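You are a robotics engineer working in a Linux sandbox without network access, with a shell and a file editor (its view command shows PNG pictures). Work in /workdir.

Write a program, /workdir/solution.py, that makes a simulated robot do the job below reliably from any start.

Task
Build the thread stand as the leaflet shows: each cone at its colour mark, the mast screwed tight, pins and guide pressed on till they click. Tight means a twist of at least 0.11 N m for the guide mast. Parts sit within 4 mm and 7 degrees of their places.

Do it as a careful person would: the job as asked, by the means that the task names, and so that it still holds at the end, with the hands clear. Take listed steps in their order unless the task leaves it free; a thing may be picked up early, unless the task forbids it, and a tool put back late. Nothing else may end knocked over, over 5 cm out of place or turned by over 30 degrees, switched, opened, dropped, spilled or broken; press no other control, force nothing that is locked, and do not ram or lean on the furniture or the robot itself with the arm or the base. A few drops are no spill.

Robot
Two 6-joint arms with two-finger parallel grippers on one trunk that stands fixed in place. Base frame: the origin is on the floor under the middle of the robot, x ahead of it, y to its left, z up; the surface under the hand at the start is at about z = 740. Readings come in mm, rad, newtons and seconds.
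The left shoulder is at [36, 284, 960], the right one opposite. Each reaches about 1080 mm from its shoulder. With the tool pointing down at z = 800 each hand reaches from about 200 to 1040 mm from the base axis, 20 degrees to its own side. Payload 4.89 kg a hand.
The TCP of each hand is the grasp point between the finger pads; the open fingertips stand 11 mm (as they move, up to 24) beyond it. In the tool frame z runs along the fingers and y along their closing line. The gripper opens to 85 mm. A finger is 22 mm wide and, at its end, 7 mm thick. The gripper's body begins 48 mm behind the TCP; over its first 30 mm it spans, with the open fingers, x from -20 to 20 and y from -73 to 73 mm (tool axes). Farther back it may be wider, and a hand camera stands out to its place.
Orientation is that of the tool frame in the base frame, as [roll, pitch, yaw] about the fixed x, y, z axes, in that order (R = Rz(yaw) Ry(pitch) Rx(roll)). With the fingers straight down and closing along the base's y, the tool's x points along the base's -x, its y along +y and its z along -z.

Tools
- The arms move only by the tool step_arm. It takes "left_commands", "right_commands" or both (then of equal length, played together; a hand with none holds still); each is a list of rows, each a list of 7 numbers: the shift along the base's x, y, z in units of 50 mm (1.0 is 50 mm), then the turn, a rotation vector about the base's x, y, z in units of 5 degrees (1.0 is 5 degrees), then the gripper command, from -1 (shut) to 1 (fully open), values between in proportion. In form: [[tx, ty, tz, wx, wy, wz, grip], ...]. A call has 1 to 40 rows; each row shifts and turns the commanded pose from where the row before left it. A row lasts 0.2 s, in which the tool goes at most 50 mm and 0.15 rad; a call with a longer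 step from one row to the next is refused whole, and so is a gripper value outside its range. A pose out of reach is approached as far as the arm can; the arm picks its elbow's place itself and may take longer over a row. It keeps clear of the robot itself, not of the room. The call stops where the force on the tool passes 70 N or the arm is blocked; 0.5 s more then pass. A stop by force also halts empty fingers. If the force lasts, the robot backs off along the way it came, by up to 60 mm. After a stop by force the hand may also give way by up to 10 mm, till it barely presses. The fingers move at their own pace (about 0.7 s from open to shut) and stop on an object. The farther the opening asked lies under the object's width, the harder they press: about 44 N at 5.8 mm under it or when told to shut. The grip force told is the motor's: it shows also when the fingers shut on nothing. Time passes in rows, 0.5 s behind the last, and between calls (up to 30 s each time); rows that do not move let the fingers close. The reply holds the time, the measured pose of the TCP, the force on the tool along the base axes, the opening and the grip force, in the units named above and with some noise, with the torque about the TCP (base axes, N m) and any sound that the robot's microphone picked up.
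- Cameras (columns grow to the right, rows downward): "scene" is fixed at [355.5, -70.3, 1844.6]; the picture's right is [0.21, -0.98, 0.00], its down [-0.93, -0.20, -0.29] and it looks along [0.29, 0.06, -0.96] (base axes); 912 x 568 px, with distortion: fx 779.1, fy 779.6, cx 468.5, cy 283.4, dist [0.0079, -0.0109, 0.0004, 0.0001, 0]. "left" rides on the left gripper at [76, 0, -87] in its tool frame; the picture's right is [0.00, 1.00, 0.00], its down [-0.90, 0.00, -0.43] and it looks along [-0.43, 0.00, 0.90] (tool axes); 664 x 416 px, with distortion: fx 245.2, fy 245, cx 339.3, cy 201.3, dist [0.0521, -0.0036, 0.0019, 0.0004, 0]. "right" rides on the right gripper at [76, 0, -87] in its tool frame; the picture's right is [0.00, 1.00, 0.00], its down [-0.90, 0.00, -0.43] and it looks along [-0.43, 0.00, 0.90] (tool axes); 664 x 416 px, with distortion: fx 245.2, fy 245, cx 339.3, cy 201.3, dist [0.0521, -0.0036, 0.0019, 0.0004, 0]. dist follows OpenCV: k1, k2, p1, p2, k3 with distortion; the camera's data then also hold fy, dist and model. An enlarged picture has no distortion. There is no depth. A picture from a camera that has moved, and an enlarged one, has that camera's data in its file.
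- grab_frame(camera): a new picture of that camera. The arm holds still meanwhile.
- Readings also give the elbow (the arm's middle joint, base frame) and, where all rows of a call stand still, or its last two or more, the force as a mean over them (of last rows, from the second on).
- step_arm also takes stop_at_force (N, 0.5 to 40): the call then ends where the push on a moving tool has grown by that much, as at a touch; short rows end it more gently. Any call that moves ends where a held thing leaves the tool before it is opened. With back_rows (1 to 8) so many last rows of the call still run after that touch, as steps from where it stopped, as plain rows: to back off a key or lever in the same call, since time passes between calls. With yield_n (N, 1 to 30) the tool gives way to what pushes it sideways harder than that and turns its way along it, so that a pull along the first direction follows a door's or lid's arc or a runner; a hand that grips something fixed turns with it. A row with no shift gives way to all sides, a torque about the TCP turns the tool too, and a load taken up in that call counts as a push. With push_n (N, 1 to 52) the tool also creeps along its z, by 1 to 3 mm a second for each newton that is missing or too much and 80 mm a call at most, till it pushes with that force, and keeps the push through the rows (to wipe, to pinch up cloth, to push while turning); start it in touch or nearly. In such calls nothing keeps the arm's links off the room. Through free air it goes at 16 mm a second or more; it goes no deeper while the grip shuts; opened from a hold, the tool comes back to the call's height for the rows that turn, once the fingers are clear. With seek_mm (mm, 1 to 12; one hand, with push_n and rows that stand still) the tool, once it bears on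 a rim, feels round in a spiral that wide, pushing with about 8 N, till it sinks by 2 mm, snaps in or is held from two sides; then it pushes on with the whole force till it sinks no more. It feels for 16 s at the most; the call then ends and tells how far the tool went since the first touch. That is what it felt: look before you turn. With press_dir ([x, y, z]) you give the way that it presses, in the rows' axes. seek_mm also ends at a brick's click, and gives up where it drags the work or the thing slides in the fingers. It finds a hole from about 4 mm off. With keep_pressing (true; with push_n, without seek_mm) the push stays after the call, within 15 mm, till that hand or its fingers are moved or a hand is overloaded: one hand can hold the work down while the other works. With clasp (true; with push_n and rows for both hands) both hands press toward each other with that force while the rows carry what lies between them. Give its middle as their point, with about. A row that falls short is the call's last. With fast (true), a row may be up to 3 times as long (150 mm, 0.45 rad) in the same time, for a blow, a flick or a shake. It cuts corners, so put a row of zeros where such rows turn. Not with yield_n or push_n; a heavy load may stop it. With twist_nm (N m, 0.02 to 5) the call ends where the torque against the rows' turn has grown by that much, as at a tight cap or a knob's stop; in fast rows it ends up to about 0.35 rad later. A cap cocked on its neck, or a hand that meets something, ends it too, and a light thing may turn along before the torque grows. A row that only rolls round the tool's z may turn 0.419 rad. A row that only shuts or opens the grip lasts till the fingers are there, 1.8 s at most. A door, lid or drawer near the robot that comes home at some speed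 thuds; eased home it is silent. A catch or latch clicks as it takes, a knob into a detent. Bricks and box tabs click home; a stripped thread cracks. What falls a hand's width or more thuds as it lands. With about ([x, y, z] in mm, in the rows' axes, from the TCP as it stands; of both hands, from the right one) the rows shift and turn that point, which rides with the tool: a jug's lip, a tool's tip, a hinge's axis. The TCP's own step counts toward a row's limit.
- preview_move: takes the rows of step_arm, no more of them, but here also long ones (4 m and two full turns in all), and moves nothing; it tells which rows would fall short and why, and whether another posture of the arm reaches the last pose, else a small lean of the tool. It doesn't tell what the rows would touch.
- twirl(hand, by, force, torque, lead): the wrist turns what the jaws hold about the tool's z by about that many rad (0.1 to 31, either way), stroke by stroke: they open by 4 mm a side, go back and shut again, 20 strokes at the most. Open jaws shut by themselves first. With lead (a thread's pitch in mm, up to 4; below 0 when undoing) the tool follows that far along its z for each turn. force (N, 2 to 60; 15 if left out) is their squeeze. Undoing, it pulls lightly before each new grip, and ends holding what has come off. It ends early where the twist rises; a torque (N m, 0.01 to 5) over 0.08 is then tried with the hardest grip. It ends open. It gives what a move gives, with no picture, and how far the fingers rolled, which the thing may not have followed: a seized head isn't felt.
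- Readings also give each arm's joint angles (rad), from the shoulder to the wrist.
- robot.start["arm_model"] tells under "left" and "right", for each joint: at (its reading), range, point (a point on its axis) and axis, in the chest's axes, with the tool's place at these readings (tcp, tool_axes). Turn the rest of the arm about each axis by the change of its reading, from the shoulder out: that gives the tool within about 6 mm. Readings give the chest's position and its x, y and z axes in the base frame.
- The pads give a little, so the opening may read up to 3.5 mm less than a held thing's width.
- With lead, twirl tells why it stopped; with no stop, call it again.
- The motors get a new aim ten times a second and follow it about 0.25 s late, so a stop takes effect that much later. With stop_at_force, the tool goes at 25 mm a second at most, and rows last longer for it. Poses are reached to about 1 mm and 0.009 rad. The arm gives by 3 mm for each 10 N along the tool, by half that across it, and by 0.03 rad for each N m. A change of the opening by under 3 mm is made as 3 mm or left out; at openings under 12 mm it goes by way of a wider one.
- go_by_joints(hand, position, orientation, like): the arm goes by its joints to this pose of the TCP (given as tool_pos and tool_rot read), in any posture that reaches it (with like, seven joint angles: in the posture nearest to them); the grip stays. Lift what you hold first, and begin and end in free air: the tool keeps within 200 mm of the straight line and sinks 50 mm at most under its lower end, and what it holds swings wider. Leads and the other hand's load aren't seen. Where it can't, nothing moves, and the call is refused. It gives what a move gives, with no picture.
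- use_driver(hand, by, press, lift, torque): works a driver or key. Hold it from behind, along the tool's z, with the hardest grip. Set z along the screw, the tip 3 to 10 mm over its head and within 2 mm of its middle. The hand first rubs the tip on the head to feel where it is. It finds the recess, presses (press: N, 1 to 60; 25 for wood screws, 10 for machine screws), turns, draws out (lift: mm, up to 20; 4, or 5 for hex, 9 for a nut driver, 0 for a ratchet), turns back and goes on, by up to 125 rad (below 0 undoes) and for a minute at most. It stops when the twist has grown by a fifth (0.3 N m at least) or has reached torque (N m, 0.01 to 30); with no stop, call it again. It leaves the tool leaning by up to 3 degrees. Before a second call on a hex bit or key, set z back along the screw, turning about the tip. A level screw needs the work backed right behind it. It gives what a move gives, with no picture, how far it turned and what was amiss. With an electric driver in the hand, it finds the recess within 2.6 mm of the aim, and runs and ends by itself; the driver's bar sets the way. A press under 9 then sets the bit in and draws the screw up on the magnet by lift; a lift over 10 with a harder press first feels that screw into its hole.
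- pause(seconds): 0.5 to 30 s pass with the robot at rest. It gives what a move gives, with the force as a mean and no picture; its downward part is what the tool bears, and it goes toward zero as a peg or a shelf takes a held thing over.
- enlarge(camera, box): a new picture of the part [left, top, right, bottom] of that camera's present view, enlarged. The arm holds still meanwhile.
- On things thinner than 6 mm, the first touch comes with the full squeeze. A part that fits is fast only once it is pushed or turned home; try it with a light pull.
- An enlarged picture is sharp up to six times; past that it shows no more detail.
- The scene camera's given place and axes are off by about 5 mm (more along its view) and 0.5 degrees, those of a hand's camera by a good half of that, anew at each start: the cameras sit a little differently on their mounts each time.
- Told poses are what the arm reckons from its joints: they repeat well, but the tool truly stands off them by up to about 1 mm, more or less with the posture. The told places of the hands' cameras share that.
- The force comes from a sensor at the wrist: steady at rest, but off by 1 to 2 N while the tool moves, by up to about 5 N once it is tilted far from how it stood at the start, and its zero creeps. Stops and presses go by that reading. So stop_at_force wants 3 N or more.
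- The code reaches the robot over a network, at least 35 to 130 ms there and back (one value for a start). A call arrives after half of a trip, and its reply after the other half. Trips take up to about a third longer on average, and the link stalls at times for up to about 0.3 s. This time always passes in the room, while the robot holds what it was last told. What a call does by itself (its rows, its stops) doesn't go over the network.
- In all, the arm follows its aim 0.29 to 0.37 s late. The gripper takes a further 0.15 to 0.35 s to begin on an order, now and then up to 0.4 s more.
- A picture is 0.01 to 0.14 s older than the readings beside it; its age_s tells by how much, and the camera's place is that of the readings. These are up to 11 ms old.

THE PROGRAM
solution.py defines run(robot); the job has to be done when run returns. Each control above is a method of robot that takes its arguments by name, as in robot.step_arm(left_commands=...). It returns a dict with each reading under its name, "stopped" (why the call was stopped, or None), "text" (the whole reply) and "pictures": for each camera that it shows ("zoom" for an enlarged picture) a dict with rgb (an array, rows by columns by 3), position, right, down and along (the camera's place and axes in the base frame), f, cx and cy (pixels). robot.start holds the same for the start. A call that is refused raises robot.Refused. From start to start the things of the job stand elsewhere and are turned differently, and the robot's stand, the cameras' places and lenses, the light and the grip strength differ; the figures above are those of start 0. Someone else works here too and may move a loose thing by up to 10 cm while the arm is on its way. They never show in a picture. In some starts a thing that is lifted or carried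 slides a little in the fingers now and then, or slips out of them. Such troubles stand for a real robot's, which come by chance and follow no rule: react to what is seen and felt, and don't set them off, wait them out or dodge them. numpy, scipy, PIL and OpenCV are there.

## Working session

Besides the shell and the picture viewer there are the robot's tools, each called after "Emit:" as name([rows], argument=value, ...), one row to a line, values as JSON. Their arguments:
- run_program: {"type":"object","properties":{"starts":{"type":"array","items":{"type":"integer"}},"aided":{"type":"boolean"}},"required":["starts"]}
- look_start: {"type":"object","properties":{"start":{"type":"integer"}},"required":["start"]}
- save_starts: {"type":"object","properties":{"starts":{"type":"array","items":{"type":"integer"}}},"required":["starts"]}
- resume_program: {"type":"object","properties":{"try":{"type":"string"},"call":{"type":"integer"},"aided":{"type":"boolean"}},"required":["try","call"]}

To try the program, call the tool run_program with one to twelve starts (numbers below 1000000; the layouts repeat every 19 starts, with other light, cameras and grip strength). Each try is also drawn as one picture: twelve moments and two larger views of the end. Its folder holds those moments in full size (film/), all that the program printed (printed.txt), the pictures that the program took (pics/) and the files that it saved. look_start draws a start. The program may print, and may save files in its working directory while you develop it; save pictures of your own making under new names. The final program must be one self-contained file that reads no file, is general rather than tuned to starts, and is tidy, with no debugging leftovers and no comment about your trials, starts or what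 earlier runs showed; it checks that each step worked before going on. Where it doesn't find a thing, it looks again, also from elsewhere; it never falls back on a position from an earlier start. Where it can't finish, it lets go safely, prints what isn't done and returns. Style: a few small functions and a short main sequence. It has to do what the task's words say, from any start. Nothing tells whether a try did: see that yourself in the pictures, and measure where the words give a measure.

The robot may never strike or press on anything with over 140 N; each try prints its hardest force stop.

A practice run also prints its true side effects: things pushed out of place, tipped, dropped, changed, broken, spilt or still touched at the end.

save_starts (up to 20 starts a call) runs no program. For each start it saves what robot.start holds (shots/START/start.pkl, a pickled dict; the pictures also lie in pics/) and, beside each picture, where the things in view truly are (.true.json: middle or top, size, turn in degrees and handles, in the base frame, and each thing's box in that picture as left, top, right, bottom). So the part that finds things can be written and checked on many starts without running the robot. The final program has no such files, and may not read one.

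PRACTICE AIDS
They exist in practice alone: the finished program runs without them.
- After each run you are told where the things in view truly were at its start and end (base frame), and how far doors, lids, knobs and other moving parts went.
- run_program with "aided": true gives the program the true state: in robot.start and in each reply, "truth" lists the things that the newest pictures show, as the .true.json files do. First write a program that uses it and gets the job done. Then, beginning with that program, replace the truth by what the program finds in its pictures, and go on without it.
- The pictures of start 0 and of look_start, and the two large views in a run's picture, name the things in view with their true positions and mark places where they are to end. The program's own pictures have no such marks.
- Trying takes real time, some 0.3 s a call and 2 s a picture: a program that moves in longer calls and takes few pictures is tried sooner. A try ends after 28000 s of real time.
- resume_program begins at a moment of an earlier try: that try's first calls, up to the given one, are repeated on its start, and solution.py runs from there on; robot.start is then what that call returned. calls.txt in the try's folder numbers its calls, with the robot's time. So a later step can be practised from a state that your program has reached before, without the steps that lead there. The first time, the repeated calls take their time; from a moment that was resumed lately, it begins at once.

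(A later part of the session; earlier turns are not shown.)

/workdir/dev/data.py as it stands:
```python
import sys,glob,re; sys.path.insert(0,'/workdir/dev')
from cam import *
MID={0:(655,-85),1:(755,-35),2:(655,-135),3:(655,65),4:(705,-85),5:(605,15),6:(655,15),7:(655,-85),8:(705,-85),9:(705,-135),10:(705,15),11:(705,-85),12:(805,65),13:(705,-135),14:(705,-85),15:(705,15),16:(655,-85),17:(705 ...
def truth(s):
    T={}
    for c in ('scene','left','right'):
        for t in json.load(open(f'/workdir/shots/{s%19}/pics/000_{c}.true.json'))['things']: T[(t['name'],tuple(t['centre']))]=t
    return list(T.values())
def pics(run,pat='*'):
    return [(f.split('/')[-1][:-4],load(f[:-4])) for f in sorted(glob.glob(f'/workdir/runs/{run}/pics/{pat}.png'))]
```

```bash
cd /workdir; cat dev/p3_job.py
```

```text
# ---------------------------------------------------------------- the bench

COUNTS = {"pin": 3, "mast": 1, "dish": 3, "pad": 3, "holder": 3, "cone": 3, "guide": 1, "rack": 1, "leaflet": 1}
SURVEY = [(-90, 350), (40, 350), (190, 350), (190, 0), (-50, 0), (-90, -350), (40, -350), (190, -350)]


def viewpoints(spot, distances, yaws, tilts):
    """Poses from which the hand's camera has the spot in the clear upper part of its picture."""
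    poses = np.array([[0, 0, distance, yaw, tilt, 0] for distance in distances for yaw in yaws for tilt in tilts], float)
    poses[:, :3] = spot - rotation(poses).apply(HAND_CAMERA + poses[:, 2:3] * [-0.17, 0, 0.985])
    return poses


class Bench:
    """What is known to stand on the table, and the arms' ways among it."""

    def __init__(self, robot):
        self.arms = Arm(robot, "left"), Arm(robot, "right")
        self.plate, self.marks, self.things, self.fitted, self.mistaken = None, [], [], [], []
        self.racked = [Thing("pin", np.array(place, float)) for place in RACK_PINS] + [Thing("mast", np.array(RACK_MAST, float))]
        self.mapped, self.last_seen, self.setbacks = False, np.array([700, 0]), 0

    def loose(self, kind=None, colour=""):
        racked = [Thing(part.kind, rack.at(part.place), rack.rot, shown=(30, 999))
                  for rack in self.things if rack.kind == "rack" for part in self.racked]
        return [thing for thing in self.things + racked if kind in (None, thing.kind) and colour in ("", thing.colour)]

    def correct(self, thing, seen):
        """Takes a closer sight of a thing over, for the rack too if it stands in that."""
        if thing in self.things:
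            thing.place, thing.rot = seen.place, seen.rot
        else:
            self.loose("rack")[0].place += seen.place - thing.place

    def rule_out(self, thing):
        """Drops a thing that a closer look has not borne out, unless it is its rack that has been moved."""
        if thing.astray:
            self.mistaken.append(thing)
        elif thing not in self.things:
            self.survey()
        self.forget(thing)

    def forget(self, thing):
        racks = [rack for rack in self.things if rack.kind == "rack"]
        self.racked = [part for part in self.racked if all(apart(rack.at(part.place), thing.place) > 20 or thing.lying for rack in racks)]
        self.things = [other for other in self.things if other.kind != thing.kind or apart(other.place, thing.place) > 25]

    def rest(self, arm):
        return np.array([400, arm.sign * max(350, 420 + arm.sign * self.plate.place[1] if self.plate else 0), 1100, 0, 0, 0])

    def blocks(self, arm, but=None):
        """All that this arm has to keep off while the other one rests, but for that thing and what it rests on."""
        boxes = [box for thing in self.loose() + self.fitted for box in thing.boxes
                 if not but or thing.kind == "rack" or thing.lying != but.lying or apart(thing.place, but.place) > 20]
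        if self.plate:
            boxes += self.plate.boxes[bool(but and but.floor == PLATE_Z):]
        if not self.mapped:
            boxes.append([0, 0, 0, 2000, 2000, 0, 950])
        return boxes + [[*self.rest(self.arms[arm.side == "left"])[:2], 0, 0, 0, 110, 2000]]

    def gaps(self, thing, shifts, height):
        """How far the thing's axis, moved by each of the shifts, stays from all else that is over this height."""
        others = [self.plate, *self.fitted, *(other for other in self.things if other is not thing)]
        boxes = [box for other in others for box in other.boxes if box[6] > thing.floor + height]
        axis = thing.at(np.outer(np.linspace(thing.radius, thing.length - thing.radius, 9), UP)) * [1, 1, 0]
        return clearance(axis + np.array(shifts)[:, None] + UP * thing.floor, 0, boxes)

    def resting(self, arm):
        return abs(arm.pose - self.rest(arm)).max() < 10

    def park(self, arm):
        if not self.resting(arm):
            self.travel(arm, self.rest(arm), alone=True)

    def travel(self, arm, goal, alone=False):
        """Takes the hand and its load to the goal by the best of some ways over and round what stands there."""
        if not alone:
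            self.park(self.arms[arm.side == "left"])
        blocks = self.blocks(arm)
        for _ in range(6):
            start, ways = arm.pose, []
            for height, back in [(0, 0), *product(range(880, 1121, 40), (0, 70, 140))]:
                ends = np.array([start, goal], float)
                inward = arm.base[:2] - ends[:, :2]
                ends[:, :2] += back * inward / np.linalg.norm(inward, axis=1, keepdims=True)
                ends[:, 2] = np.maximum(ends[:, 2], height)
                if height and height < min(start[2], goal[2]):
                    continue
                poses = waypoints(start, [*ends, goal], 25, 12)
                gaps = arm.room(poses, blocks, loaded=True)
                risk = (np.maximum(30 - gaps, 0) ** 2).sum() / 2
                ways.append((risk + np.linalg.norm(np.diff(poses[:, :3], axis=0), axis=1).sum(), gaps[1:].min(initial=30), ends))
                if risk < 50:
                    break
            _, gap, ends = min(ways, key=lambda way: way[0])
            log("way", ends[0] - start, goal, round(gap)) if gap < 12 else None  #DBG
            if gap < min(0, arm.room(start, blocks, loaded=True)[0] - 1):
                raise Trouble("no clear way")
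            stopped = arm.follow([*ends, goal])
            if not stopped:
                return
            if "left the tool" not in stopped:
                raise Trouble(stopped)
            self.last_seen = arm.place
            check_hold(arm)
        raise Trouble("the arm keeps stopping")

    def look_at(self, arm, spot, distances, yaws, tilts):
        """A view of the spot from the first of the viewpoints that is clear and within reach, if there is one."""
        poses = viewpoints(spot, distances, yaws, tilts)
        poses = poses[arm.room(poses, self.blocks(arm)) > 25]
        if len(poses):
            self.travel(arm, poses[0])
            return arm.look()

    def notice(self, view):
        """Brings the list of the things that stand on the table up to date with a view."""
        x, y = self.plate.place[:2]
        view.hide([thing for thing in self.things if thing.astray])
        for thing in [thing for thing in self.things if thing.kind not in ("leaflet", "pin", "mast")]:
            _, _, _, width, radius, height = max(BULK[thing.kind], key=lambda box: box[5])
            if np.mean(view.paint_at(thing.at(ring([0.6 * (width + radius)], height))) == MAT) > 0.75:
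                log("gone", thing.kind, thing.place)  #DBG
                self.things.remove(thing)
        for kind, count in COUNTS.items():
            done = [thing.colour for thing in self.fitted if thing.kind == kind]
            if kind not in PATTERNS or len(done) == count or kind == "leaflet" and self.loose(kind):
                continue
            found = find(view, kind, (x + (150 if kind == "leaflet" else -230), x + 360, y - 610, y + 610))
            found = [thing for thing in found if not on_plate(self.plate, thing.place, 8)]
            for thing in found[:1 if count == 1 else None]:
                thing.colour = colour_of(view, thing)
                if thing.score > (0.75 if count == 1 else 0.62) and not (thing.colour and thing.colour in done):
                    self.enlist(thing)

    def enlist(self, thing):
        """Lists a thing in place of what it has to be the same as, unless that has been seen there more clearly."""
        reach = 130 if COUNTS[thing.kind] == 1 or thing.colour else 30
        same = [other for other in self.things
                if (other.kind, other.colour) == (thing.kind, thing.colour) and apart(other.place, thing.place) < reach]
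        log("new", thing.kind, thing.colour, thing.place, round(thing.score, 2)) if self.mapped and not any(apart(o.place, thing.place) < 20 for o in same) else None  #DBG
        if not any(apart(other.place, thing.place) < 30 and other.score > thing.score + 0.1 for other in same):
            self.things = [other for other in self.things if other not in same] + [thing]

    def missing(self):
        kinds = [thing.kind for thing in self.loose() + self.fitted]
        return [kind for kind, count in COUNTS.items() if kinds.count(kind) < count]

    def overviews(self, spots, yaw):
        """Yields the arm and its view from high over each of the spots."""
        for dx, dy in spots:
            arm = self.arms[dy < 0]
            arm.jaws = 85
            view = self.look_at(arm, self.plate.at([dx, dy, 0]), (365, 400), [yaw], (0, 8, 16, 24))
            if view:
                yield arm, view

    def survey(self, yaw=0):
        for _, view in self.overviews(SURVEY, yaw):
            self.notice(view)
        log("survey", self.missing(), [(t.kind[0] + t.colour[:1], *np.int32(t.place[:2]).tolist()) for t in self.things])  #DBG

    def search(self, kind, yaw):
        """Looks over the table for a part that has been dropped or moved, beginning where it was last seen."""
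        spots, found = sorted(SURVEY, key=lambda spot: apart(self.plate.at([*spot, 0]), self.last_seen)), []
        for arm, view in self.overviews(spots, yaw):
            view.mark_strays(self.plate, self.loose() + self.fitted + self.mistaken, kind)
            for match in strays(view, kind, self.plate):
                thing = fit_posture([arm.zoom(match, 25)], match)
                thing.colour = colour_of(view, thing)
                log("stray", kind, match.middle, round(match.score, 2), "->", thing.lying, thing.middle, round(thing.yaw), round(thing.score, 2), thing.colour, self.gaps(thing, [0 * UP], 30))  #DBG
                if thing.score > 0.35 and rests_right(self.plate, thing) and self.gaps(thing, [0 * UP], 30)[0] > 0.3 * thing.radius:
                    found.append(thing)
            if any(thing.score > 0.55 for thing in found):
                break
        if found:
            self.enlist(max(found, key=lambda thing: thing.score))
        else:
            self.mistaken = []

    def find_plate(self):
        for arm, spot in product(self.arms, ((700, 0), (580, 0), (820, 0), (700, 200), (700, -200))):
            view = self.look_at(arm, np.r_[spot, TABLE_Z], (400, 440), [0], (0, 10, 20))
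            plates = find(view, "plate", (300, 1100, -500, 500)) if view else []
            if plates and plates[0].score > 0.7:
                self.plate = plates[0]
                return
        raise Trouble("the base plate is not to be seen")

    def calibrate(self, arm):
        """Finds from views of the plate how the hand's camera sits, and reads the colour marks."""
        views = [self.look_at(arm, self.plate.at([-20, 0, 21]), (235, 275, 315), [yaw], range(tilt, 33, 8))
                 for yaw, tilt in ((70, 0), (0, 24), (0, -16), (-70, 0))]
        views = [view for view in views if view]
        arm.mount, yaw = calibrate(views, self.plate)
        self.plate.rot = turn(yaw)
        self.marks = [colour_at(views, self.plate.at(mark + ring([2, 4], 0))) for mark in MARKS]
        for view in views:
            self.notice(view)


# ---------------------------------------------------------------- taking and fitting a part

@dataclass
class Part:
    heights: tuple  # where above its underside the jaws may take it, the best first
    depth: float  # how far beyond the TCP that point lies
    wide: float  # the opening that goes round it
    shut: float  # the opening asked for to hold it
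    width: float  # the opening read while it is held
    socket: str  # what it goes into or onto
    seat: float  # how high above the plate its underside ends


PARTS = {
    "pin": Part((76, 90), 5, 36, 0, 12, "hole", -14.5),
    "dish": Part((5,), 17, 78, 0, 58, "pin", 0),
    "pad": Part((4.5,), 19, 72, 41, 42, "pin", 3.5),
    "holder": Part((25,), 15, 66, 0, 39, "pin", 11.5),
    "mast": Part((150, 165), 5, 40, 0, 14, "stud", 0.8),
    "cone": Part((86,), 12, 72, 0, 45, "pin", 12),
    "guide": Part((16,), 12, 50, 0, 26, "mast", 172.8),
}
SOCKET_TOPS = {"hole": 0, "stud": 8, "pin": 105, "mast": 190}
YAWS = np.arange(-195, 196, 15.0)
TILTS = (0, 8, 16, 24, 32)
TAPS = [(0, 0), (1, 0), (-1, 0), (0, 1), (0, -1), (1, 1), (-1, -1), (1, -1), (-1, 1), (2, 0), (-2, 0)]


@dataclass
class Site:
    """Where a part goes: the socket as last seen, and the part as it is to end."""
    socket: Thing
    home: Thing
    fast: bool = False  # clicked home or screwed tight

    @property
    def entry(self):
        return self.socket.at(UP * SOCKET_TOPS[self.socket.kind])

    @property
    def top(self):
        return max(self.entry[2], self.home.top)

    @property
    def release(self):
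        """How low the part's underside is taken; flat rings slide the rest, as the palm would meet the pin."""
        return max(self.home.place[2], self.entry[2] - (58 if self.home.kind in ("dish", "pad") else 99))


def site_of(bench, kind, station):
    part = PARTS[kind]
    foot = bench.plate.at(STUD if kind in ("mast", "guide") else HOLES[station])
    sockets = [thing for thing in bench.fitted if thing.kind == part.socket and apart(thing.place, foot) < 20]
    return Site((sockets + [Thing(part.socket, foot)])[0],
                Thing(kind, foot + UP * part.seat, bench.plate.rot, colour=bench.marks[station] if kind == "cone" else ""))


def grasps(thing, point, tilt, yaws):
    """The poses that have this point of the thing between the jaws, with the fingertips clear of what it rests on."""
    part = PARTS[thing.kind]
    poses = np.array([[0, 0, 0, yaw, tilt, 0] for yaw in yaws], float)
    poses[:, :3] = thing.at(point) - rotation(poses).apply(UP * part.depth)
    corner = fingertip(part.width) * np.cos(np.radians(tilt)) + 11 * np.sin(np.radians(abs(tilt)))
    poses[:, 2] = np.maximum(poses[:, 2], thing.floor + (1 if thing.lying else 2) + corner)
    return poses


def hovering(thing, poses):
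    """The poses over these grasps at which the fingers are clear of the thing."""
    return raised(poses, max(90 if thing.lying else 60, thing.top + 38 - poses[..., 2].min()))


def carrying(held, place, yaws):
    """The poses with these yaws that stand the held thing upright at the place."""
    upright = held.rot.inv()
    yaw, pitch, roll = (upright * DOWN).as_euler("ZYX", degrees=True)
    offsets = spun([-upright.apply(held.place)], np.subtract(yaws, yaw))[:, 0]
    return np.c_[place + offsets, yaws, np.tile([-pitch, roll], (len(yaws), 1))]


def peeking(held, site, yaws):
    """Poses just over the site from which the camera sees the socket past the held thing."""
    poses = carrying(held, site.entry + UP * 22, yaws)
    poses[:, :3] += spun([[BULK[held.kind][0][4] + 4, 24 * (held.kind == "guide"), 0]], yaws)[:, 0]
    return poses


def best_approach(bench, arm, held, site):
    """The merit of the best yaw for taking the held thing to the site, and that yaw."""
    yaws = YAWS
< truncated lines 294-434 >
...ose[:3]).max() > 3 or seen.score < 0.25 and not thing.astray:
        raise Trouble(f"the {thing.kind} is not between the jaws")
    arm.grip(PARTS[thing.kind].shut)
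    arm.load = seen
    arm.held.place[1] = 0
    arm.shift(UP * 30, step=10)
    arm.shift(UP * 25)
    check_hold(arm)
    bench.forget(seen)
    bench.mistaken = []
    return arm


def measure_load(arm, height_known=False):
    """Measures where the held thing sits in the jaws, allowing for its having slid."""
    check_hold(arm)
    part, load, scale, axes = PARTS[arm.held.kind], arm.load, np.ones(3), turn(arm.pose[3])
    if load.kind == "pad":
        load.rot = load.rot * turn((load.rot.inv() * arm.rot * DOWN).as_euler("ZYX", degrees=True)[0])
        scale[1] = (part.shut + 2) / 51
    views, spread = [arm.zoom(load, 16)], np.array([1.5, 0.8, 4, 0.4, 2, 2 * (load.kind == "guide")])
    seen = fit(views, load, spread, axes, part.heights[0], scale)
    slid = abs(seen.place[2] - load.place[2]) > 2 and not height_known
    first = seen  #DBG
    if load.kind in ("pin", "mast"):
        views.append(arm.zoom(seen.lower(40), 6))
    seen = fit(views, load, spread * [1, 1, 1 if slid else 0.03, 1, 1, 1], axes, part.heights[0], scale)
    log("held", *[f"{axes.inv().apply(f.place - load.place)}{axes.inv().apply((f.rot * load.rot.inv()).as_rotvec(degrees=True))} {f.score:.2f} |" for f in (first, seen)], "FAR" * bool(slid))  #DBG
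    if seen.score > 0.25:
        arm.load = seen


def aim(arm, place):
    """Brings the held thing's underside to the place, as closely as the arm can be set."""
    for _ in range(3):
        miss = place - arm.load.place
        if np.hypot(*miss[:2]) < 0.6 and abs(miss[2]) < 1.5:
            return
        arm.shift(miss)


def tap(arm, site, offset):
    """Lowers the held part gently at this offset from the socket, as long as it sinks; returns whether it went in."""
    aim(arm, site.entry + turn(arm.pose[3]).apply([*offset, 3]))
    log("   aimed", turn(arm.pose[3]).inv().apply(arm.load.place - site.entry))  #DBG
    for least in (0.8, 1.8, 2.8):
        arm.shift(UP * (site.entry[2] - 5 - arm.load.place[2]), step=1, stop_at_force=3 if arm.held.kind == "pad" else 6)
        log("tap", offset, turn(arm.pose[3]).inv().apply(arm.load.place - site.entry), arm.reading("ft_force"))  #DBG
        check_hold(arm)
        load = arm.load
        depth = site.entry[2] - load.place[2]
        if depth > (1.4 if load.kind == "mast" else 2.8):
            return True
        if depth < least:
            break
    load.place[2] = np.clip(load.place[2], site.entry[2] - 2, site.entry[2])
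    arm.load = load
    arm.shift(UP * 4)
    return False


def enter(bench, arm, site):
    """Starts the held part into or onto its socket: it aims by eye, and taps round that aim if the part is stopped."""
    for count in (1, 5, len(TAPS)):
        merit, *yaws = best_approach(bench, arm, arm.held, site)
        if merit < -50:
            raise Trouble(f"the {arm.held.kind} has to be taken another way")
        bench.travel(arm, peeking(arm.held, site, yaws)[0])
        bench.last_seen = arm.place
        arm.idle_force = arm.reading("ft_force")[2]
        socket = site.socket.upper(25) if site.socket.kind in BULK else site.socket
        socket = fit([arm.zoom(socket, 10)], socket, [2.5 if socket.kind == "pin" else 0.8] * 2 + [0] * 4)
        log("socket", socket.place - site.socket.place, round(socket.score, 2))  #DBG
        if socket.score > 0.4:
            site.socket = replace(site.socket, place=socket.place)
        measure_load(arm, height_known=count == 5)
        if arm.held.kind == "guide":
            yaws = [best_approach(bench, arm, arm.held, site)[1]]
        arm.follow([carrying(arm.held, site.entry + UP * height, yaws)[0] for height in (18, 3)])
        if any(tap(arm, site, offset) for offset in TAPS[:count]):
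            return
        arm.shift(UP * 15)
    raise Trouble(f"the {arm.held.kind} does not go on")


def ease(arm):
    """Takes the push off the held thing."""
    for _ in range(5):
        if abs(arm.push) > 2.5:
            arm.shift(UP * 0.35 * arm.push, step=5)
            log("   ease", arm.push, arm.place[2])  #DBG


def is_fast(arm):
    """Whether the held thing stays where it is under a light pull."""
    height = arm.place[2]
    fast = bool(arm.shift(UP * 4, step=0.5, stop_at_force=3.5))
    log("pull", fast, arm.place[2] - height, arm.push)  #DBG
    arm.shift(UP * (height - arm.place[2]))
    return fast


def press(arm, force):
    """Presses straight down and eases off again; returns whether something clicked."""
    arm.play(np.zeros((8, 6)), push_n=force, press_dir=[0, 0, -1])
    log("press", arm.place, arm.reply.get("heard"), arm.reading("ft_force"))  #DBG
    clicked = "snap" in str(arm.reply.get("heard"))
    ease(arm)
    return clicked


def press_top(arm, site, seen):
    """Presses a pin or the guide home with the shut fingertips."""
    start, opening = arm.pose, arm.jaws
    arm.grip(0)
    arm.idle_force = arm.reading("ft_force")[2]
    tip = arm.rot.apply([min(start[4], 9) / 2, 0, fingertip(0)])
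    arm.shift(seen.at(UP * (seen.length + 10)) - tip - arm.place, step=10, stop_at_force=6)
    touched = arm.shift(UP * -16, step=2, stop_at_force=6)
    log("top", arm.place + tip - site.home.at(UP * seen.length), arm.push)  #DBG
    home = touched and (press(arm, 48) or abs(arm.place[2] + tip[2] - site.top) < 2.5)
    log("top", arm.place + tip - site.home.at(UP * seen.length), home)  #DBG
    arm.follow([raised(arm.pose, 15), start])
    arm.grip(opening)
    if not home:
        raise Trouble(f"the {site.home.kind} does not click home")
    return arm


def slide_down(arm, site):
    """Takes a ring down its pin, ending on the hole's axis even if the pin leans."""
    if arm.held.kind == "pad":
        arm.grip(44.2)
    goal = np.r_[site.home.place[:2], site.release]
    for _ in range(3):
        if arm.load.place[2] > goal[2] + 1.5:
            stopped = arm.shift(goal - arm.load.place, step=5, stop_at_force=7)
            log("slid", arm.load.place - goal, arm.reading("ft_force"), arm.reading("opening"), (stopped or "")[:20])  #DBG


def catch_thread(arm):
    for _ in range(4):
        about = (arm.load.place - arm.place).tolist()
        arm.play([[0, 0, 0, 0, 0, -7.5]] * 8, push_n=6, press_dir=[0, 0, -1], about=about)
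        log("catch", arm.load.place, arm.push)  #DBG
        ease(arm)
        if is_fast(arm):
            return
    raise Trouble("the mast does not catch its thread")


def let_go(arm, top):
    """Opens the jaws and raises the fingers over the height top."""
    arm.grip(PARTS[arm.held.kind].wide)
    arm.held = None
    arm.shift(UP * max(10, top + 42 - arm.place[2]), step=25)


def tighten(bench, site):
    """Takes the mast from straight above and turns it till it resists with well over the twist asked for."""
    mast = replace(site.home, place=site.home.place + UP * 4)
    poses = {arm: grasps(mast, UP * 154, 0, [0])[0] for arm in bench.arms}
    arm = min(bench.arms, key=lambda arm: apart(arm.base, mast.place) + 500 * (not arm.links(poses[arm][None])[1][0]) + 100 * (arm.place[0] < 450))
    arm.jaws = 40
    bench.travel(arm, grasps(mast, UP * 154, 16, [0])[0] + [0, 0, 70, 0, 0, 0])
    seen = fit([arm.zoom(mast)], mast, [0.3, 0.3, 1.5, 0.5, 0.5, 0])
    log("mast", arm.side, seen.place - mast.place, seen.rot.as_rotvec(degrees=True), round(seen.score, 2))  #DBG
    arm.follow([grasps(seen, UP * 154, 16, [0])[0], grasps(seen, UP * 154, 0, [0])[0]], step=10)
    tight = 0
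    for _ in range(8):
        arm.reply = arm.robot.twirl(hand=arm.side, by=10, force=30, torque=0.16, lead=1.25)
        log("twirl", arm.pose, arm.reply["stopped"], arm.reply.get("fingers rolled"), arm.reading("wrist_torque"))  #DBG
        tight = tight + 1 if "twist" in (arm.reply["stopped"] or "") else 0
        if tight == 2:
            break
    arm.grip(40)
    arm.follow([grasps(seen, UP * 154, 0, [0])[0], raised(grasps(seen, UP * 154, 16, [0])[0], 70)], step=25)
    if tight < 2:
        raise Trouble("the mast does not come tight")
    return arm


def visit(bench, site, yaw):
    """Brings an empty hand over the site, with about this yaw, and returns its arm."""
    poses = np.array([[*site.home.place[:2], site.top + 45, yaw + off, tilt, 0]
                      for off in (0, -30, 30, -60, 60) for tilt in TILTS[1:]])
    for arm in sorted(bench.arms, key=bench.resting):
        clear = poses[arm.room(poses, bench.blocks(arm), 70) > 10]
        if len(clear):
            arm.jaws = 70
            bench.travel(arm, clear[0])
            return arm
    raise Trouble(f"no arm gets over the {site.home.kind}")


def sight(arm, site):
    """The part as the hand's camera sees it at or near its home, or None if it does not show there."""
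    home, kind = site.home, site.home.kind
    home, lean = (home.upper(80), 1.2) if kind == "pin" else (home, 0)
    rise = 5 if kind in ("pin", "mast", "guide") and not site.fast else 1.5
    seen = fit([arm.zoom(home, 14)], home, [1.5, 1.5, rise, lean, lean, 2 * (kind == "guide")])
    points, colours = {"pad": (ring([12, 20], 8), FELT), "holder": (ring([14, 17], 2), GREY),
                       "cone": (ring([17], 99), COLOURS.get(home.colour))}.get(kind, (None, None))
    share = np.mean(arm.look().paint_at(seen.at(points)) & colours > 0) if colours else 1
    log("CONFIRM", kind, seen.place - site.home.place, (seen.rot * site.home.rot.inv()).as_rotvec(degrees=True), round(seen.score, 2), round(share, 2))  #DBG
    return seen if seen.score > (0.27 if colours else 0.37) and share > 0.45 else None


def put_on(bench, arm, site):
    """Takes the held part to its site and leaves it there. If it leaves the jaws sooner, it may be there too."""
    try:
        enter(bench, arm, site)
        if site.home.kind in ("pin", "guide"):
            site.fast = press(arm, 32)
        elif site.home.kind == "mast":
            catch_thread(arm)
        else:
            slide_down(arm, site)
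        let_go(arm, site.top)
    finally:
        if not arm.held:
            bench.fitted.append(site.home)


def secure(bench, arm, site):
    """Makes the part fast if it is on its socket, and checks how it sits."""
    kind, seen = site.home.kind, sight(arm, site)
    if not seen:
        arm = visit(bench, site, -40 if arm.pose[3] > 0 else 40)
        seen = sight(arm, site)
    if not seen:
        bench.fitted.remove(site.home)
        site.fast = False
        raise Trouble(f"the {kind} is not at its place")
    if kind in ("pin", "mast", "guide") and not site.fast:
        arm = tighten(bench, site) if kind == "mast" else press_top(arm, site, seen)
        site.fast = True
        seen = sight(arm, site)
    if not seen or abs(seen.middle - site.home.middle).max() > 3.8 or (seen.rot * site.home.rot.inv()).magnitude() > 0.12:
        raise Trouble(f"the {kind} does not sit right")


def set_down(bench, arm):
    """Stands the held thing on a free spot of the table or, if it is not held for that, lays it handily there."""
    arm.shift(UP * np.clip(900 - arm.load.place[2], 0, 120), step=10, stop_at_force=15)
    load, middle = arm.load, bench.plate.place
    poses = [carrying(arm.held, middle, [0])] if arm.held.rot.apply(UP)[2] < -0.5 else []
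    if not poses:
        rest = laid(load, middle, 110 * arm.sign)
        held, yaw = replace(arm.held, rot=arm.held.rot * rest.rot.inv()), wrapped(arm.pose[3] + rest.yaw - load.yaw)
        poses = [carrying(held, rest.place, [yaw]), grasps(rest, *next(holds(rest))[:2], [rest.yaw])]
    shifts = np.pad(grid(range(-170, 151, 32), range(-512, 513, 32), [0]), ((0, 0), (0, 3)))
    room = [arm.room(raised(pose + shifts, height), bench.blocks(arm), PARTS[load.kind].wide, pose is poses[0])
            for pose in poses for height in (0, 50, 110)]
    merits = 10 * np.minimum(np.min(room, 0), 35) - np.linalg.norm(middle + shifts[:, :3] - load.middle, axis=1)
    bench.travel(arm, raised(poses[0][0] + shifts[merits.argmax()], 25))
    put_down(bench, arm, 35)


def put_down(bench, arm, depth):
    """Lowers the held thing till it touches, and leaves it there."""
    arm.idle_force = arm.reading("ft_force")[2]
    arm.shift(UP * -depth, step=2, stop_at_force=4)
    ease(arm)
    load = arm.load
    log("set", load.kind, load.place, load.rot.apply(UP), arm.pose)  #DBG
    let_go(arm, load.top)
    spot = np.r_[load.middle[:2], TABLE_Z]
    bench.things.append(laid(load, spot, load.yaw) if load.lying else replace(load, place=spot, rot=turn(load.yaw)))
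    bench.last_seen = spot


def clear_hands(bench, opening):
    """Empties the hands and raises them."""
    for arm in bench.arms:
        if arm.held:
            set_down(bench, arm)
        elif arm.place[2] < 940:
            arm.grip(max(arm.jaws, opening))
            arm.shift(UP * (950 - arm.place[2]), step=25)


def install(bench, site):
    """Fits one part. After a mishap it goes on from what it then finds, unless the same one keeps coming."""
    troubles = []
    for attempt in range(14):
        bench.setbacks = len(troubles)
        try:
            if attempt:
                clear_hands(bench, PARTS[site.home.kind].wide)
            if site.home in bench.fitted:
                arm = visit(bench, site, 30 * (attempt % 3 - 1))
            else:
                arm = pick(bench, site)
                if arm.load.lying:
                    continue
                put_on(bench, arm, site)
            return secure(bench, arm, site)
        except Trouble as trouble:
            log("TROUBLE", trouble)  #DBG
            troubles.append(str(trouble))
            if troubles[-4:] == troubles[-1:] * 4:
                raise
    raise Trouble(f"the {site.home.kind} cannot be fitted")


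def retire(bench):
    """Lets go of what a hand still holds, and takes the arms back."""
    for arm in bench.arms:
        with suppress(Trouble):
            if arm.held:
                set_down(bench, arm)
        if arm.held:
            put_down(bench, arm, min(arm.load.place[2] - TABLE_Z + 5, 78))
        with suppress(Trouble):
            bench.park(arm)


STEPS = [*product(["pin", "dish", "pad", "holder"], range(3)), ("mast", 1), *product(["cone"], range(3)), ("guide", 1)]


def prepare(bench):
    bench.find_plate()
    for yaw in (0, 35, -35):
        if bench.missing():
            bench.survey(yaw)
    bench.mapped = True
    for arm in bench.arms[::-1]:
        bench.calibrate(arm)
    log("marks", bench.marks, bench.plate.place)  #DBG


def run(robot):
    bench, steps = Bench(robot), list(STEPS)
    log_start(bench)  #DBG
    try:
        prepare(bench)
        while steps:
            log("==", steps[0])  #DBG
            install(bench, site_of(bench, *steps[0]))
            steps.pop(0)
    except (Trouble, robot.Refused) as trouble:
        print(f"Stopped: {trouble}. Not done: " + ", ".join(kind for kind, _ in steps))
    retire(bench)
    log_end()  #DBG
```

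```bash
cd /workdir; sed -n 286,442p dev/p3_job.py
```

```text
    poses = carrying(held, site.entry + UP * 22, yaws)
    poses[:, :3] += spun([[BULK[held.kind][0][4] + 4, 24 * (held.kind == "guide"), 0]], yaws)[:, 0]
    return poses


def best_approach(bench, arm, held, site):
    """The merit of the best yaw for taking the held thing to the site, and that yaw."""
    yaws = YAWS
    if held.kind == "guide":
        yaws = np.array([site.home.yaw + (held.rot.inv() * DOWN).as_euler("ZYX", degrees=True)[0]])
    room = arm.room(carrying(held, np.r_[site.entry[:2], site.release], yaws), bench.blocks(arm, site.socket), PARTS[held.kind].wide)
    merits = np.where(arm.links(raised(peeking(held, site, yaws), 8))[1] & (room > 2), np.minimum(room, 20), -100) - 0.03 * abs(yaws)
    return merits.max(), yaws[merits.argmax()]


def holds(thing):
    """Yields the ways to take a thing: the point of it, the hand's tilt and yaws, and a cost."""
    if thing.lying:
        lean, _, height = LYING[thing.kind]
        leans = (45, 35) if thing.kind == "holder" else (45, 35, 55)  # the hand's, once the thing is stood up
        for then, aside in product(leans if thing.floor == TABLE_Z else (), (0, -8, 8)):
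            yield [0, aside, height], then - lean, thing.yaw + np.array([-360, 0, 360]), 0.3 * abs(then - 45) + abs(aside)
        for aside, off, tilt in product((0, -10, 10), (0, -0.2, 0.2), (0, 16)):
            yield ([0, aside, height + off * thing.length], tilt, thing.yaw + np.arange(-360, 361, 180),
                   25 + 30 * abs(off) + 0.08 * aside ** 2)
        return
    heights, swings = PARTS[thing.kind].heights, np.add.outer([-360, 0, 360], [-20, -10, 0, 10, 20]).ravel()
    yaws = thing.yaw + swings if thing.kind == "guide" else YAWS
    for height, tilt in product(heights, TILTS):
        yield UP * height, tilt, yaws, 0.25 * tilt + 0.3 * (height - heights[0])


def best_grasp(bench, thing, site):
    """The arm, pose and point of the thing that take it with the most room, both here and at its site, if any do."""
    options = []
    for arm, (point, tilt, yaws, cost) in product(bench.arms, holds(thing)):
        cost += 3 * bench.resting(arm) + RANDOM.uniform(0, 3 * bench.setbacks)
        if options and 40 - cost < max(option[0] for option in options):
            continue
        poses = grasps(thing, point, tilt, yaws)
        room = arm.room(poses, bench.blocks(arm, thing), PARTS[thing.kind].wide)
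        merits = np.where(arm.links(raised(hovering(thing, poses), 4))[1] & (room > 2), np.minimum(room, 20), -200)
        merits -= 0.015 * abs(yaws) + 0.015 * abs(yaws - arm.pose[3])
        merits -= 0.2 * abs(wrapped(yaws - thing.yaw)) * (thing.kind == "guide")
        for best in np.argsort(-merits)[:5 if thing.kind == "guide" else 1]:
            to_tool = rotation(poses[best]).inv()
            held = Thing(thing.kind, to_tool.apply(thing.place - poses[best, :3]), to_tool * thing.rot)
            onward = 20 if thing.lying else best_approach(bench, arm, held, site)[0]
            options.append((merits[best] + onward - cost, arm, poses[best], point))
    merit, *choice = max(options, key=lambda option: option[0])
    log("grasp", thing.kind, choice[0].side, choice[1], round(merit))  #DBG
    return choice if merit > -150 else None


def check_hold(arm):
    if abs(arm.reading("opening") - PARTS[arm.held.kind].width) > 5 or arm.reading("grip_force") < 1:
        kind, arm.held = arm.held.kind, None
        raise Trouble(f"the {kind} is not in the jaws")


def inspect(arm, thing):
    """The thing as a close look shows it; one that lies is also looked at at both ends, to tell them apart."""
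    views = [arm.zoom(thing, 18)]
    if not thing.lying:
        return fit(views, thing, [5, 5, 0, 0, 0, 2.5 * (thing.kind == "guide")])
    seen = fit_posture(views, thing)
    return fit_posture(views + [arm.zoom(end, 10) for end in (seen.lower(12), seen.upper(12))], seen)


def drag_clear(bench, thing):
    """Draws a low part that the jaws cannot get round toward the open, with the shut fingertips on top of it."""
    ways = spun(grid(range(15, 121, 15), [0], [0]), YAWS)
    gaps = bench.gaps(thing, ways.reshape(-1, 3), 12).reshape(len(YAWS), -1) - 0.8 * thing.radius
    best = np.minimum(gaps, 30).clip(max=5 * gaps).sum(1).argmax()
    way, poses = ways[best, 1], np.array([[0, 0, 0, yaw, tilt, 0] for yaw in YAWS for tilt in TILTS])
    poses[:, :3] = [*thing.middle[:2], thing.top] + way * (-0.2 if thing.lying else 0.4) - rotation(poses).apply(UP * fingertip(0))
    merits = [np.min([arm.room(poses + np.r_[shift, 0, 0, 0], bench.blocks(arm, thing), 0) for shift in (0 * UP, way, 90 * UP)], 0)
              for arm in bench.arms]
    if np.max(merits) < 1 or thing.top > thing.floor + 60:
        raise Trouble(f"no arm can get at the {thing.kind}")
    costs = 0.25 * poses[:, 4] + 0.015 * abs(poses[:, 3]) + 5 * abs(np.sin(np.radians(poses[:, 3] - YAWS[best])))
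    side, index = divmod(np.argmax(np.where(np.less(merits, 1), -100, np.minimum(merits, 10)) - costs), len(poses))
    arm, pose = bench.arms[side], poses[index]
    bench.travel(arm, raised(pose, 90))
    seen = inspect(arm, thing)
    log("drag", arm.side, pose, way, seen.middle - thing.middle, round(seen.score, 2))  #DBG
    if seen.score < 0.3:
        return bench.rule_out(thing)
    arm.grip(0)
    arm.follow([raised(pose + np.r_[seen.middle - thing.middle, 0, 0, 0], 20)], step=10, stop_at_force=8)
    arm.shift(UP * -30, step=2, stop_at_force=5)
    arm.shift(UP * -2)
    log("   touch", arm.place - pose[:3], arm.reading("ft_force"))  #DBG
    arm.shift(way, step=3, stop_at_force=20)
    log("   dragged", arm.place - pose[:3], arm.reading("ft_force"))  #DBG
    arm.shift(UP * 60, step=15)
    bench.correct(thing, replace(seen, place=seen.place + way * (0.5 if seen.lying else 1)))


def choose(bench, site, near):
    """The loose part to take next: one that has gone astray, else the next in the rack, else a plain one near by."""
    things = bench.loose(site.home.kind, site.home.colour)
    return min(things, default=None, key=lambda thing: (
        not thing.astray, thing not in bench.things, thing in bench.things and apart(thing.place, near) - 300 * thing.score))


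def come_over(bench, site):
    """Brings a hand over a part for the site, going after it if it has been moved; returns arm, grasp and part."""
    kind, near = site.home.kind, bench.plate.place
    for yaw in (0, 35, -35, 0, 35, -35):
        if kind in bench.missing() or not choose(bench, site, near):
            bench.search(kind, yaw)
        thing = choose(bench, site, near)
        if not thing:
            continue
        grasp = best_grasp(bench, thing, site)
        if not grasp:
            drag_clear(bench, thing)
            continue
        arm, pose, point = grasp
        arm.jaws = PARTS[kind].wide
        bench.travel(arm, hovering(thing, pose))
        bench.notice(arm.look())
        bench.last_seen, near, heading = thing.middle, thing.place, thing.yaw
        for thing in [other for other in bench.loose(kind, site.home.colour) if apart(other.place, near) < 15][:1]:
            seen = inspect(arm, thing)
            swing = wrapped(seen.yaw - heading) * (kind == "guide" or seen.lying)
            log("seen", seen.place, seen.place - near, round(swing, 1), round(seen.score, 2))  #DBG
            if seen.score < 0.3:
                bench.rule_out(thing)
                continue
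            same = seen.lying == thing.lying and apart(seen.place, near) < 7 and abs(swing) < 15
            bench.correct(thing, seen)
            pose = grasps(seen, point, pose[4], [pose[3] + swing])[0]
            if same and arm.room(pose, bench.blocks(arm, seen))[0] > 1:
                return arm, pose, seen
    raise Trouble(f"the {site.home.colour or 'next'} {kind} is not to be found")


def pick(bench, site):
    """Takes a part for the site and lifts it; returns the arm that holds it."""
    arm, pose, thing = come_over(bench, site)
    if thing.astray:
        bench.rule_out(thing)  # should it not come up, the search goes on elsewhere first
    arm.follow([raised(pose, max(0, thing.top + 30 - pose[2]))])
    arm.follow([pose], step=8, stop_at_force=8)
    seen = fit([arm.zoom(thing)], thing, [1.2, 1.2, 0, 0, 0, 0])
    log("low", arm.pose - pose, seen.place - thing.place, round(seen.score, 2))  #DBG
    if abs(arm.place - pose[:3]).max() > 3 or seen.score < 0.25 and not thing.astray:
        raise Trouble(f"the {thing.kind} is not between the jaws")
    arm.grip(PARTS[thing.kind].shut)
    arm.load = seen
    arm.held.place[1] = 0
    arm.shift(UP * 30, step=10)
    arm.shift(UP * 25)
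    check_hold(arm)
    bench.forget(seen)
```

```bash
cd /workdir; cat dev/sm.py dev/off.py dev/ed.py dev/build.py; python3 dev/sm.py 019 | cut -c1-220 | head -80
```

```text
"""compact summary of runs: python3 dev/sm.py 014 [start]"""
import sys,glob,re
for d in sorted(glob.glob(f'/workdir/runs/{sys.argv[1]}_start{sys.argv[2] if len(sys.argv)>2 else "*"}')):
    L=open(d+'/log.txt').read().splitlines(); out=[]; cur=None
    for l in L:
        t=l[:6].strip(); b=l[7:].strip()
        if b.startswith('=='): cur=[b.split("'")[1][:3],0,'']; out.append(cur)
        elif cur is None: continue
        elif b.startswith('tap'): cur[1]+=1
        elif b.startswith('held') and 'FAR' in b: cur[2]+='F'
        elif b.startswith('TROUBLE'): cur[2]+=f'<{t} {b[8:]}>'
        elif b.startswith('survey'): cur[2]+='S'
        elif b.startswith('new') : cur[2]+='n'
        elif b.startswith('gone') : cur[2]+='g'
        elif b.startswith('pull') : cur[2]+='p'
        elif b.startswith('way') and int(b.split()[-1])<4: cur[2]+='w'
        elif b.startswith('reply') and 'snap' not in b: cur[2]+=f'<{t} {b[6:50]}>'
    print(d.split('/')[-1],L[-1][:6],' '.join(f'{k}{n}{x}' for k,n,x in out))
import sys; sys.path.insert(0,'/workdir/dev')
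from p1_see import *
import p1_see; p1_see.log_fit=p1_see.log=lambda *a:None
import data, glob, pickle
from PIL import Image
np.set_printoptions(suppress=True,precision=2,linewidth=170)
NOM=np.array([[0,1,0],[-.9026,0,-.4306],[-.4306,0,.9026]])
def mk(path,opening=85,mount=np.zeros(9),side='left'):
    c=data.load(path.replace('.png',''))
    told=np.array([c['right'],c['down'],c['along']]); R=Rotation.from_matrix(told.T@NOM)
    return View(c,c['position']-R.apply([76.2,0,-86.2])+mount[6:9],R,opening,mount)
PAL={0:(0,0,0),MAT:(120,200,140),GLARE:(200,255,220),FELT:(0,100,0),WOOD:(190,120,40),YELLOW:(255,255,0),RED:(255,0,0),BLUE:(0,0,255),DARK:(60,60,60),LIGHT:(255,255,255),METAL:(160,160,160),OTHER:(255,0,255)}
def painted(v):
    o=np.zeros(v.paint.shape+(3,),np.uint8)
    for k,c in PAL.items(): o[v.paint==k]=c
    o[(v.paint&WOOD>0)&(v.paint!=WOOD)]=(220,160,90)
    return o[1:-1,1:-1]
def draw(v,th,img=None,scale=1,col=(255,0,255)):
    img=v.picture['rgb'].copy() if img is None else img
    p,_=outline(th,v.place); P=th.at(p*scale); P=P[v.shows(P)]
    for u in v.pixels(P): cv2.circle(img,(int(u[0]*16),int(u[1]*16)),20,col,-1,cv2.LINE_AA,4)
    return img
def sheet(imgs,cols,out='/workdir/view/m.png',f=1):
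    imgs=[cv2.resize(i,(int(664*f),int(416*f)),interpolation=cv2.INTER_AREA) for i in imgs]
    while len(imgs)%cols: imgs.append(imgs[0]*0)
    Image.fromarray(np.vstack([np.hstack(imgs[i:i+cols]) for i in range(0,len(imgs),cols)])).save(out)
def files(run,pat='*'): return sorted(glob.glob(f'/workdir/runs/{run}/pics/{pat}.png'))
class Ed:
    def __init__(s,f): s.f=f; s.s=open(f).read()
    def rep(s,a,b):
        assert s.s.count(a)==1,(s.s.count(a),a); s.s=s.s.replace(a,b)
    def fn(s,name,new):
        a=s.s.index(f'\ndef {name}(')+1; b=s.s.find('\n\n\n',a)
        s.s=s.s[:a]+new.strip('\n')+(s.s[b:] if b>0 else '\n') if new else s.s[:a]+s.s[b+3:]
    def meth(s,name,new):
        a=s.s.index(f'\n    def {name}(')+1; b=min(x for x in (s.s.find('\n\n    def ',a),s.s.find('\n\n    @',a),s.s.find('\n\n\n',a),len(s.s)) if x>0)
        s.s=s.s[:a]+new.strip('\n')+s.s[b:]
    def save(s): open(s.f,'w').write(s.s)
import sys,re
s=''.join(open(f'/workdir/dev/{p}.py').read() for p in ('p1_see','p0_log','p2_move','p3_job'))
if 'final' in sys.argv:
    s=re.sub(r'\n\n# DBG-BEGIN.*?# DBG-END\n','',s,flags=re.S); s=''.join(l for l in s.splitlines(True) if '#DBG' not in l)
for a in sys.argv[1:]:
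    if a.endswith('.py'): s+='\n\n'+open(a).read()
open('/workdir/solution.py','w').write(s)
019_start209  622.1 pin1 pin1 pin68<138.9 left thud stopped in row 16 (left hand): the><138.9 the pin is not in the jaws><142.5 the pin is not at its place>n<161.3 left pop None [641.1 -70.7 870.9 -0.1 15.9  ><253.1 the 
019_start210 1693.1 pin1 pin1 pin1 dis1 dis1 dis1 pad1 pad1 pad1 hol1 hol1 hol1 mas1p con1gngn con1<608.9 right thud, thud stopped in row 12 (right ha><608.9 the cone is not in the jaws><613.0 the cone is not at its plac
019_start211  704.2 pin1 pin1 pin1 dis1 dis1 dis1 pad1 pad1 pad1 hol1 hol1 hol1 mas1p con1 con1 con1 gui3
019_start212  678.1 pin1 pin1 pin1 dis1 dis1 dis1 pad1 pad1 pad1 hol1 hol1 hol1 mas1p con1n con1 con1 gui1
019_start213  695.2 pin1 pin1 pin1 dis1 dis1 dis1 pad1<250.9 left thud None [706.1  5.0 871.2 -0.3 -1.1 -> pad1 pad1 hol1 hol1 hol1 mas1p con1 con1 con1 gui1
019_start214  723.7 pin1 pin1 pin1 dis1 dis1 dis1 pad1<243.7 left None stopped in row 3 (left hand): the ><244.9 left None stopped in row 3 (left hand): the ><245.9 the pad is not in the jaws> pad1F pad1 hol1 hol1 hol1 m
019_start215  746.5 pin1 pin1 pin1 dis1 dis1 dis1 pad1 pad1 pad21F<321.8 left None stopped in row 1 (left hand): the > hol1 hol1 hol1 mas1p con1 con1 con1 gui1
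019_start216  827.8 pin1 pin1 pin3 dis1 dis1 dis1n pad1<265.1 the pad is not in the jaws> pad1F pad1 hol1 hol1 hol1 mas1p con1 con1 con1<656.1 right None stopped in row 5 (right hand): th><656.1 the cone is not in the ja
019_start217  791.7 pin1 pin1<112.6 left thud stopped in row 11 (left hand): the><112.6 the pin is not in the jaws><116.5 the pin is not at its place>n pin1 dis1 dis1 dis1 pad1 pad1 pad3 hol1 hol1 hol1 mas1Fp con1 con1 c
019_start218  761.1 pin1 pin1 pin1 dis1 dis1 dis1<249.4 the dish is not between the jaws>gn pad1 pad1 pad1 hol1 hol1 hol1 mas1p con1 con1 con1 gui1
019_start219  774.8 pin3 pin1 pin1 dis1 dis1 dis1 pad1 pad1F pad1<307.6 the pad is not in the jaws><331.4 left thud None [701.0 -77.8 871.5  0.5 -1.6 > hol1 hol1 hol1 mas1p con1<615.9 right thud stopped in row 8 (right h
019_start220  463.0 pin1nn<175.0 left None stopped in row 2 (left hand): the ><176.2 the pin is not between the jaws>nngnn<225.6 the pin is not between the jaws><230.5 left thud None [756.6 238.5 878.6 -74.6 16.9>nnnwn<3
```

```bash
cd /workdir; awk '$1>118 && $1<260' runs/019_start209/log.txt | cut -c1-230 | grep -v aimed | head -70; grep -n calib runs/019_start209/log.txt
```

```text
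 120.8 CONFIRM pin [1.5 0.3 -0.6] [0.2 0.6 -0.0] 0.6 1
 120.8 == ('pin', 2)
 120.8 grasp pin left [812.4 85.1 826.8 -90.0 16.0  0.0] 32
 126.1 seen [810.6 83.5 746.0] [-1.8 -0.3 0.0] 0.0 0.56
 130.6 low [-0.2 -0.4 -0.0 -0.3 0.2 -0.3] [-0.4 -1.2 0.0] 0.45
 138.9   reply left thud stopped in row 16 (left hand): the held thing left the tool; the commanded pose is now the measured one [619.4 -117.5 961.0  -5.2  16.0  -0.0] [1.1 -0.6 0.9] 0.0 34.3
 138.9 TROUBLE the pin is not in the jaws
 140.2 CONFIRM pin [1.9 0.1 7.5] [-0.4 1.2 -0.0] 0.04 1
 142.5 CONFIRM pin [-1.3 -1.1 -8.1] [0.8 0.2 0.0] 0.1 1
 142.5 TROUBLE the pin is not at its place
 147.6   postures [0.21]
 147.6 stray pin [768.9 -12.1 792.5] 0.88 -> False [779.0 -10.9 792.5] 0 0.21 [113.7]
 147.6   postures [0.14]
 147.6 stray pin [585.4 -187.6 792.5] 0.75 -> False [587.9 -187.3 792.5] 0 0.14 [114.1]
 147.6   postures [0.64]
 147.6 stray pin [645.4 -71.6 813.5] 0.81 -> False [642.4 -71.3 813.5] 0 0.64 [12.8]
 147.6   postures [0.39, 0.24]
 147.6 stray pin [779.5 -93.0 746.0] 0.61 -> True [755.2 -91.6 746.0] -4 0.39 [49.5]
 147.6   postures [0.43, 0.29]
 147.6 stray pin [502.0 28.4 746.0] 0.44 -> True [474.6 16.0 746.0] 19 0.43 [131.8]
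 147.6   postures [0.24, 0.22]
 147.6 stray pin [648.4 -74.6 767.0] 0.67 -> True [636.4 -73.9 767.0] 11 0.24 [9.9]
 147.6 new pin [642.4 -71.3 761.0] 0.64
 147.6 grasp pin left [641.1 -71.3 841.8  0.0 16.0  0.0] 35
 153.3 seen [642.4 -70.8 761.0] [-0.0 0.5 0.0] 0.0 0.64
 157.8 low [-0.1 -0.1 -0.4 -0.1 0.1 -0.2] [1.8 -0.4 0.0] 0.51
 161.3   reply left pop None [641.1 -70.7 870.9 -0.1 15.9  0.1] [0.4 -1.0 0.1] 11.9 42.9
 164.8 socket [-0.3 -1.5 0.0] 0.09
 164.8 held [-2.6 -0.3 0.0][-1.2 1.0 -0.0] 0.42 | [-2.4 -0.1 0.0][-1.2 0.9 0.0] 0.50 | 
 171.5 tap (0, 0) [0.7 -0.4 0.3] [-0.8 -0.2 1.4]
 174.4 socket [0.0 -1.4 0.0] 0.09
 174.4 held [-1.0 -0.0 0.6][-0.3 1.0 0.0] 0.57 | [-0.6 0.0 0.1][-0.3 1.7 0.0] 0.62 | 
 179.9 tap (0, 0) [0.0 0.2 0.1] [1.2 -0.2 0.7]
 184.9 tap (1, 0) [1.1 0.3 -0.1] [0.4 -0.9 1.6]
 189.1 tap (-1, 0) [-0.7 0.1 -0.2] [0.2 -0.8 1.1]
 195.2 tap (0, 1) [-0.5 0.2 0.0] [0.9 -0.6 1.8]
 199.4 tap (0, -1) [-0.1 -1.0 0.1] [0.6 -0.9 1.7]
 202.3 socket [1.8 -1.3 0.0] 0.09
 202.3 held [-0.2 -0.3 0.1][-0.1 -0.1 0.0] 0.60 | [-0.2 -0.3 0.0][-0.1 0.1 0.0] 0.67 | 
 207.2 tap (0, 0) [0.2 -0.4 0.0] [0.8 -1.2 2.1]
 211.2 tap (1, 0) [1.2 -0.3 0.0] [1.1 -0.6 1.3]
 215.3 tap (-1, 0) [-1.6 0.2 -0.1] [0.9 -0.2 1.6]
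 219.5 tap (0, 1) [-0.1 0.6 -0.1] [0.9 -0.3 0.9]
 224.4 tap (0, -1) [-0.1 -0.9 -0.1] [0.7 0.3 1.5]
 229.5 tap (1, 1) [0.9 1.0 -0.1] [0.8 -0.5 1.2]
 233.6 tap (-1, -1) [-1.0 -0.9 0.0] [1.3 -1.2 1.8]
 238.7 tap (1, -1) [1.3 -1.7 0.0] [1.4 -0.9 1.1]
 242.9 tap (-1, 1) [-0.5 1.0 -0.2] [0.8 -0.3 0.9]
 247.1 tap (2, 0) [1.5 0.3 -0.2] [1.0 0.1 1.4]
 251.3 tap (-2, 0) [-1.8 0.1 -0.2] [0.8 -0.5 1.3]
 253.1 TROUBLE the pin does not go on
2:  39.6 calib 20 [-1.3 1.5 3.1 -0.3 -0.1 0.4 -1.2 -0.9 0.5 0.6] [0.08, 0.21]
3:  58.6 calib 20 [1.9 -0.4 6.9 0.1 0.5 -0.6 -3.3 -1.3 1.4 -0.7] [0.12, 0.35]
```

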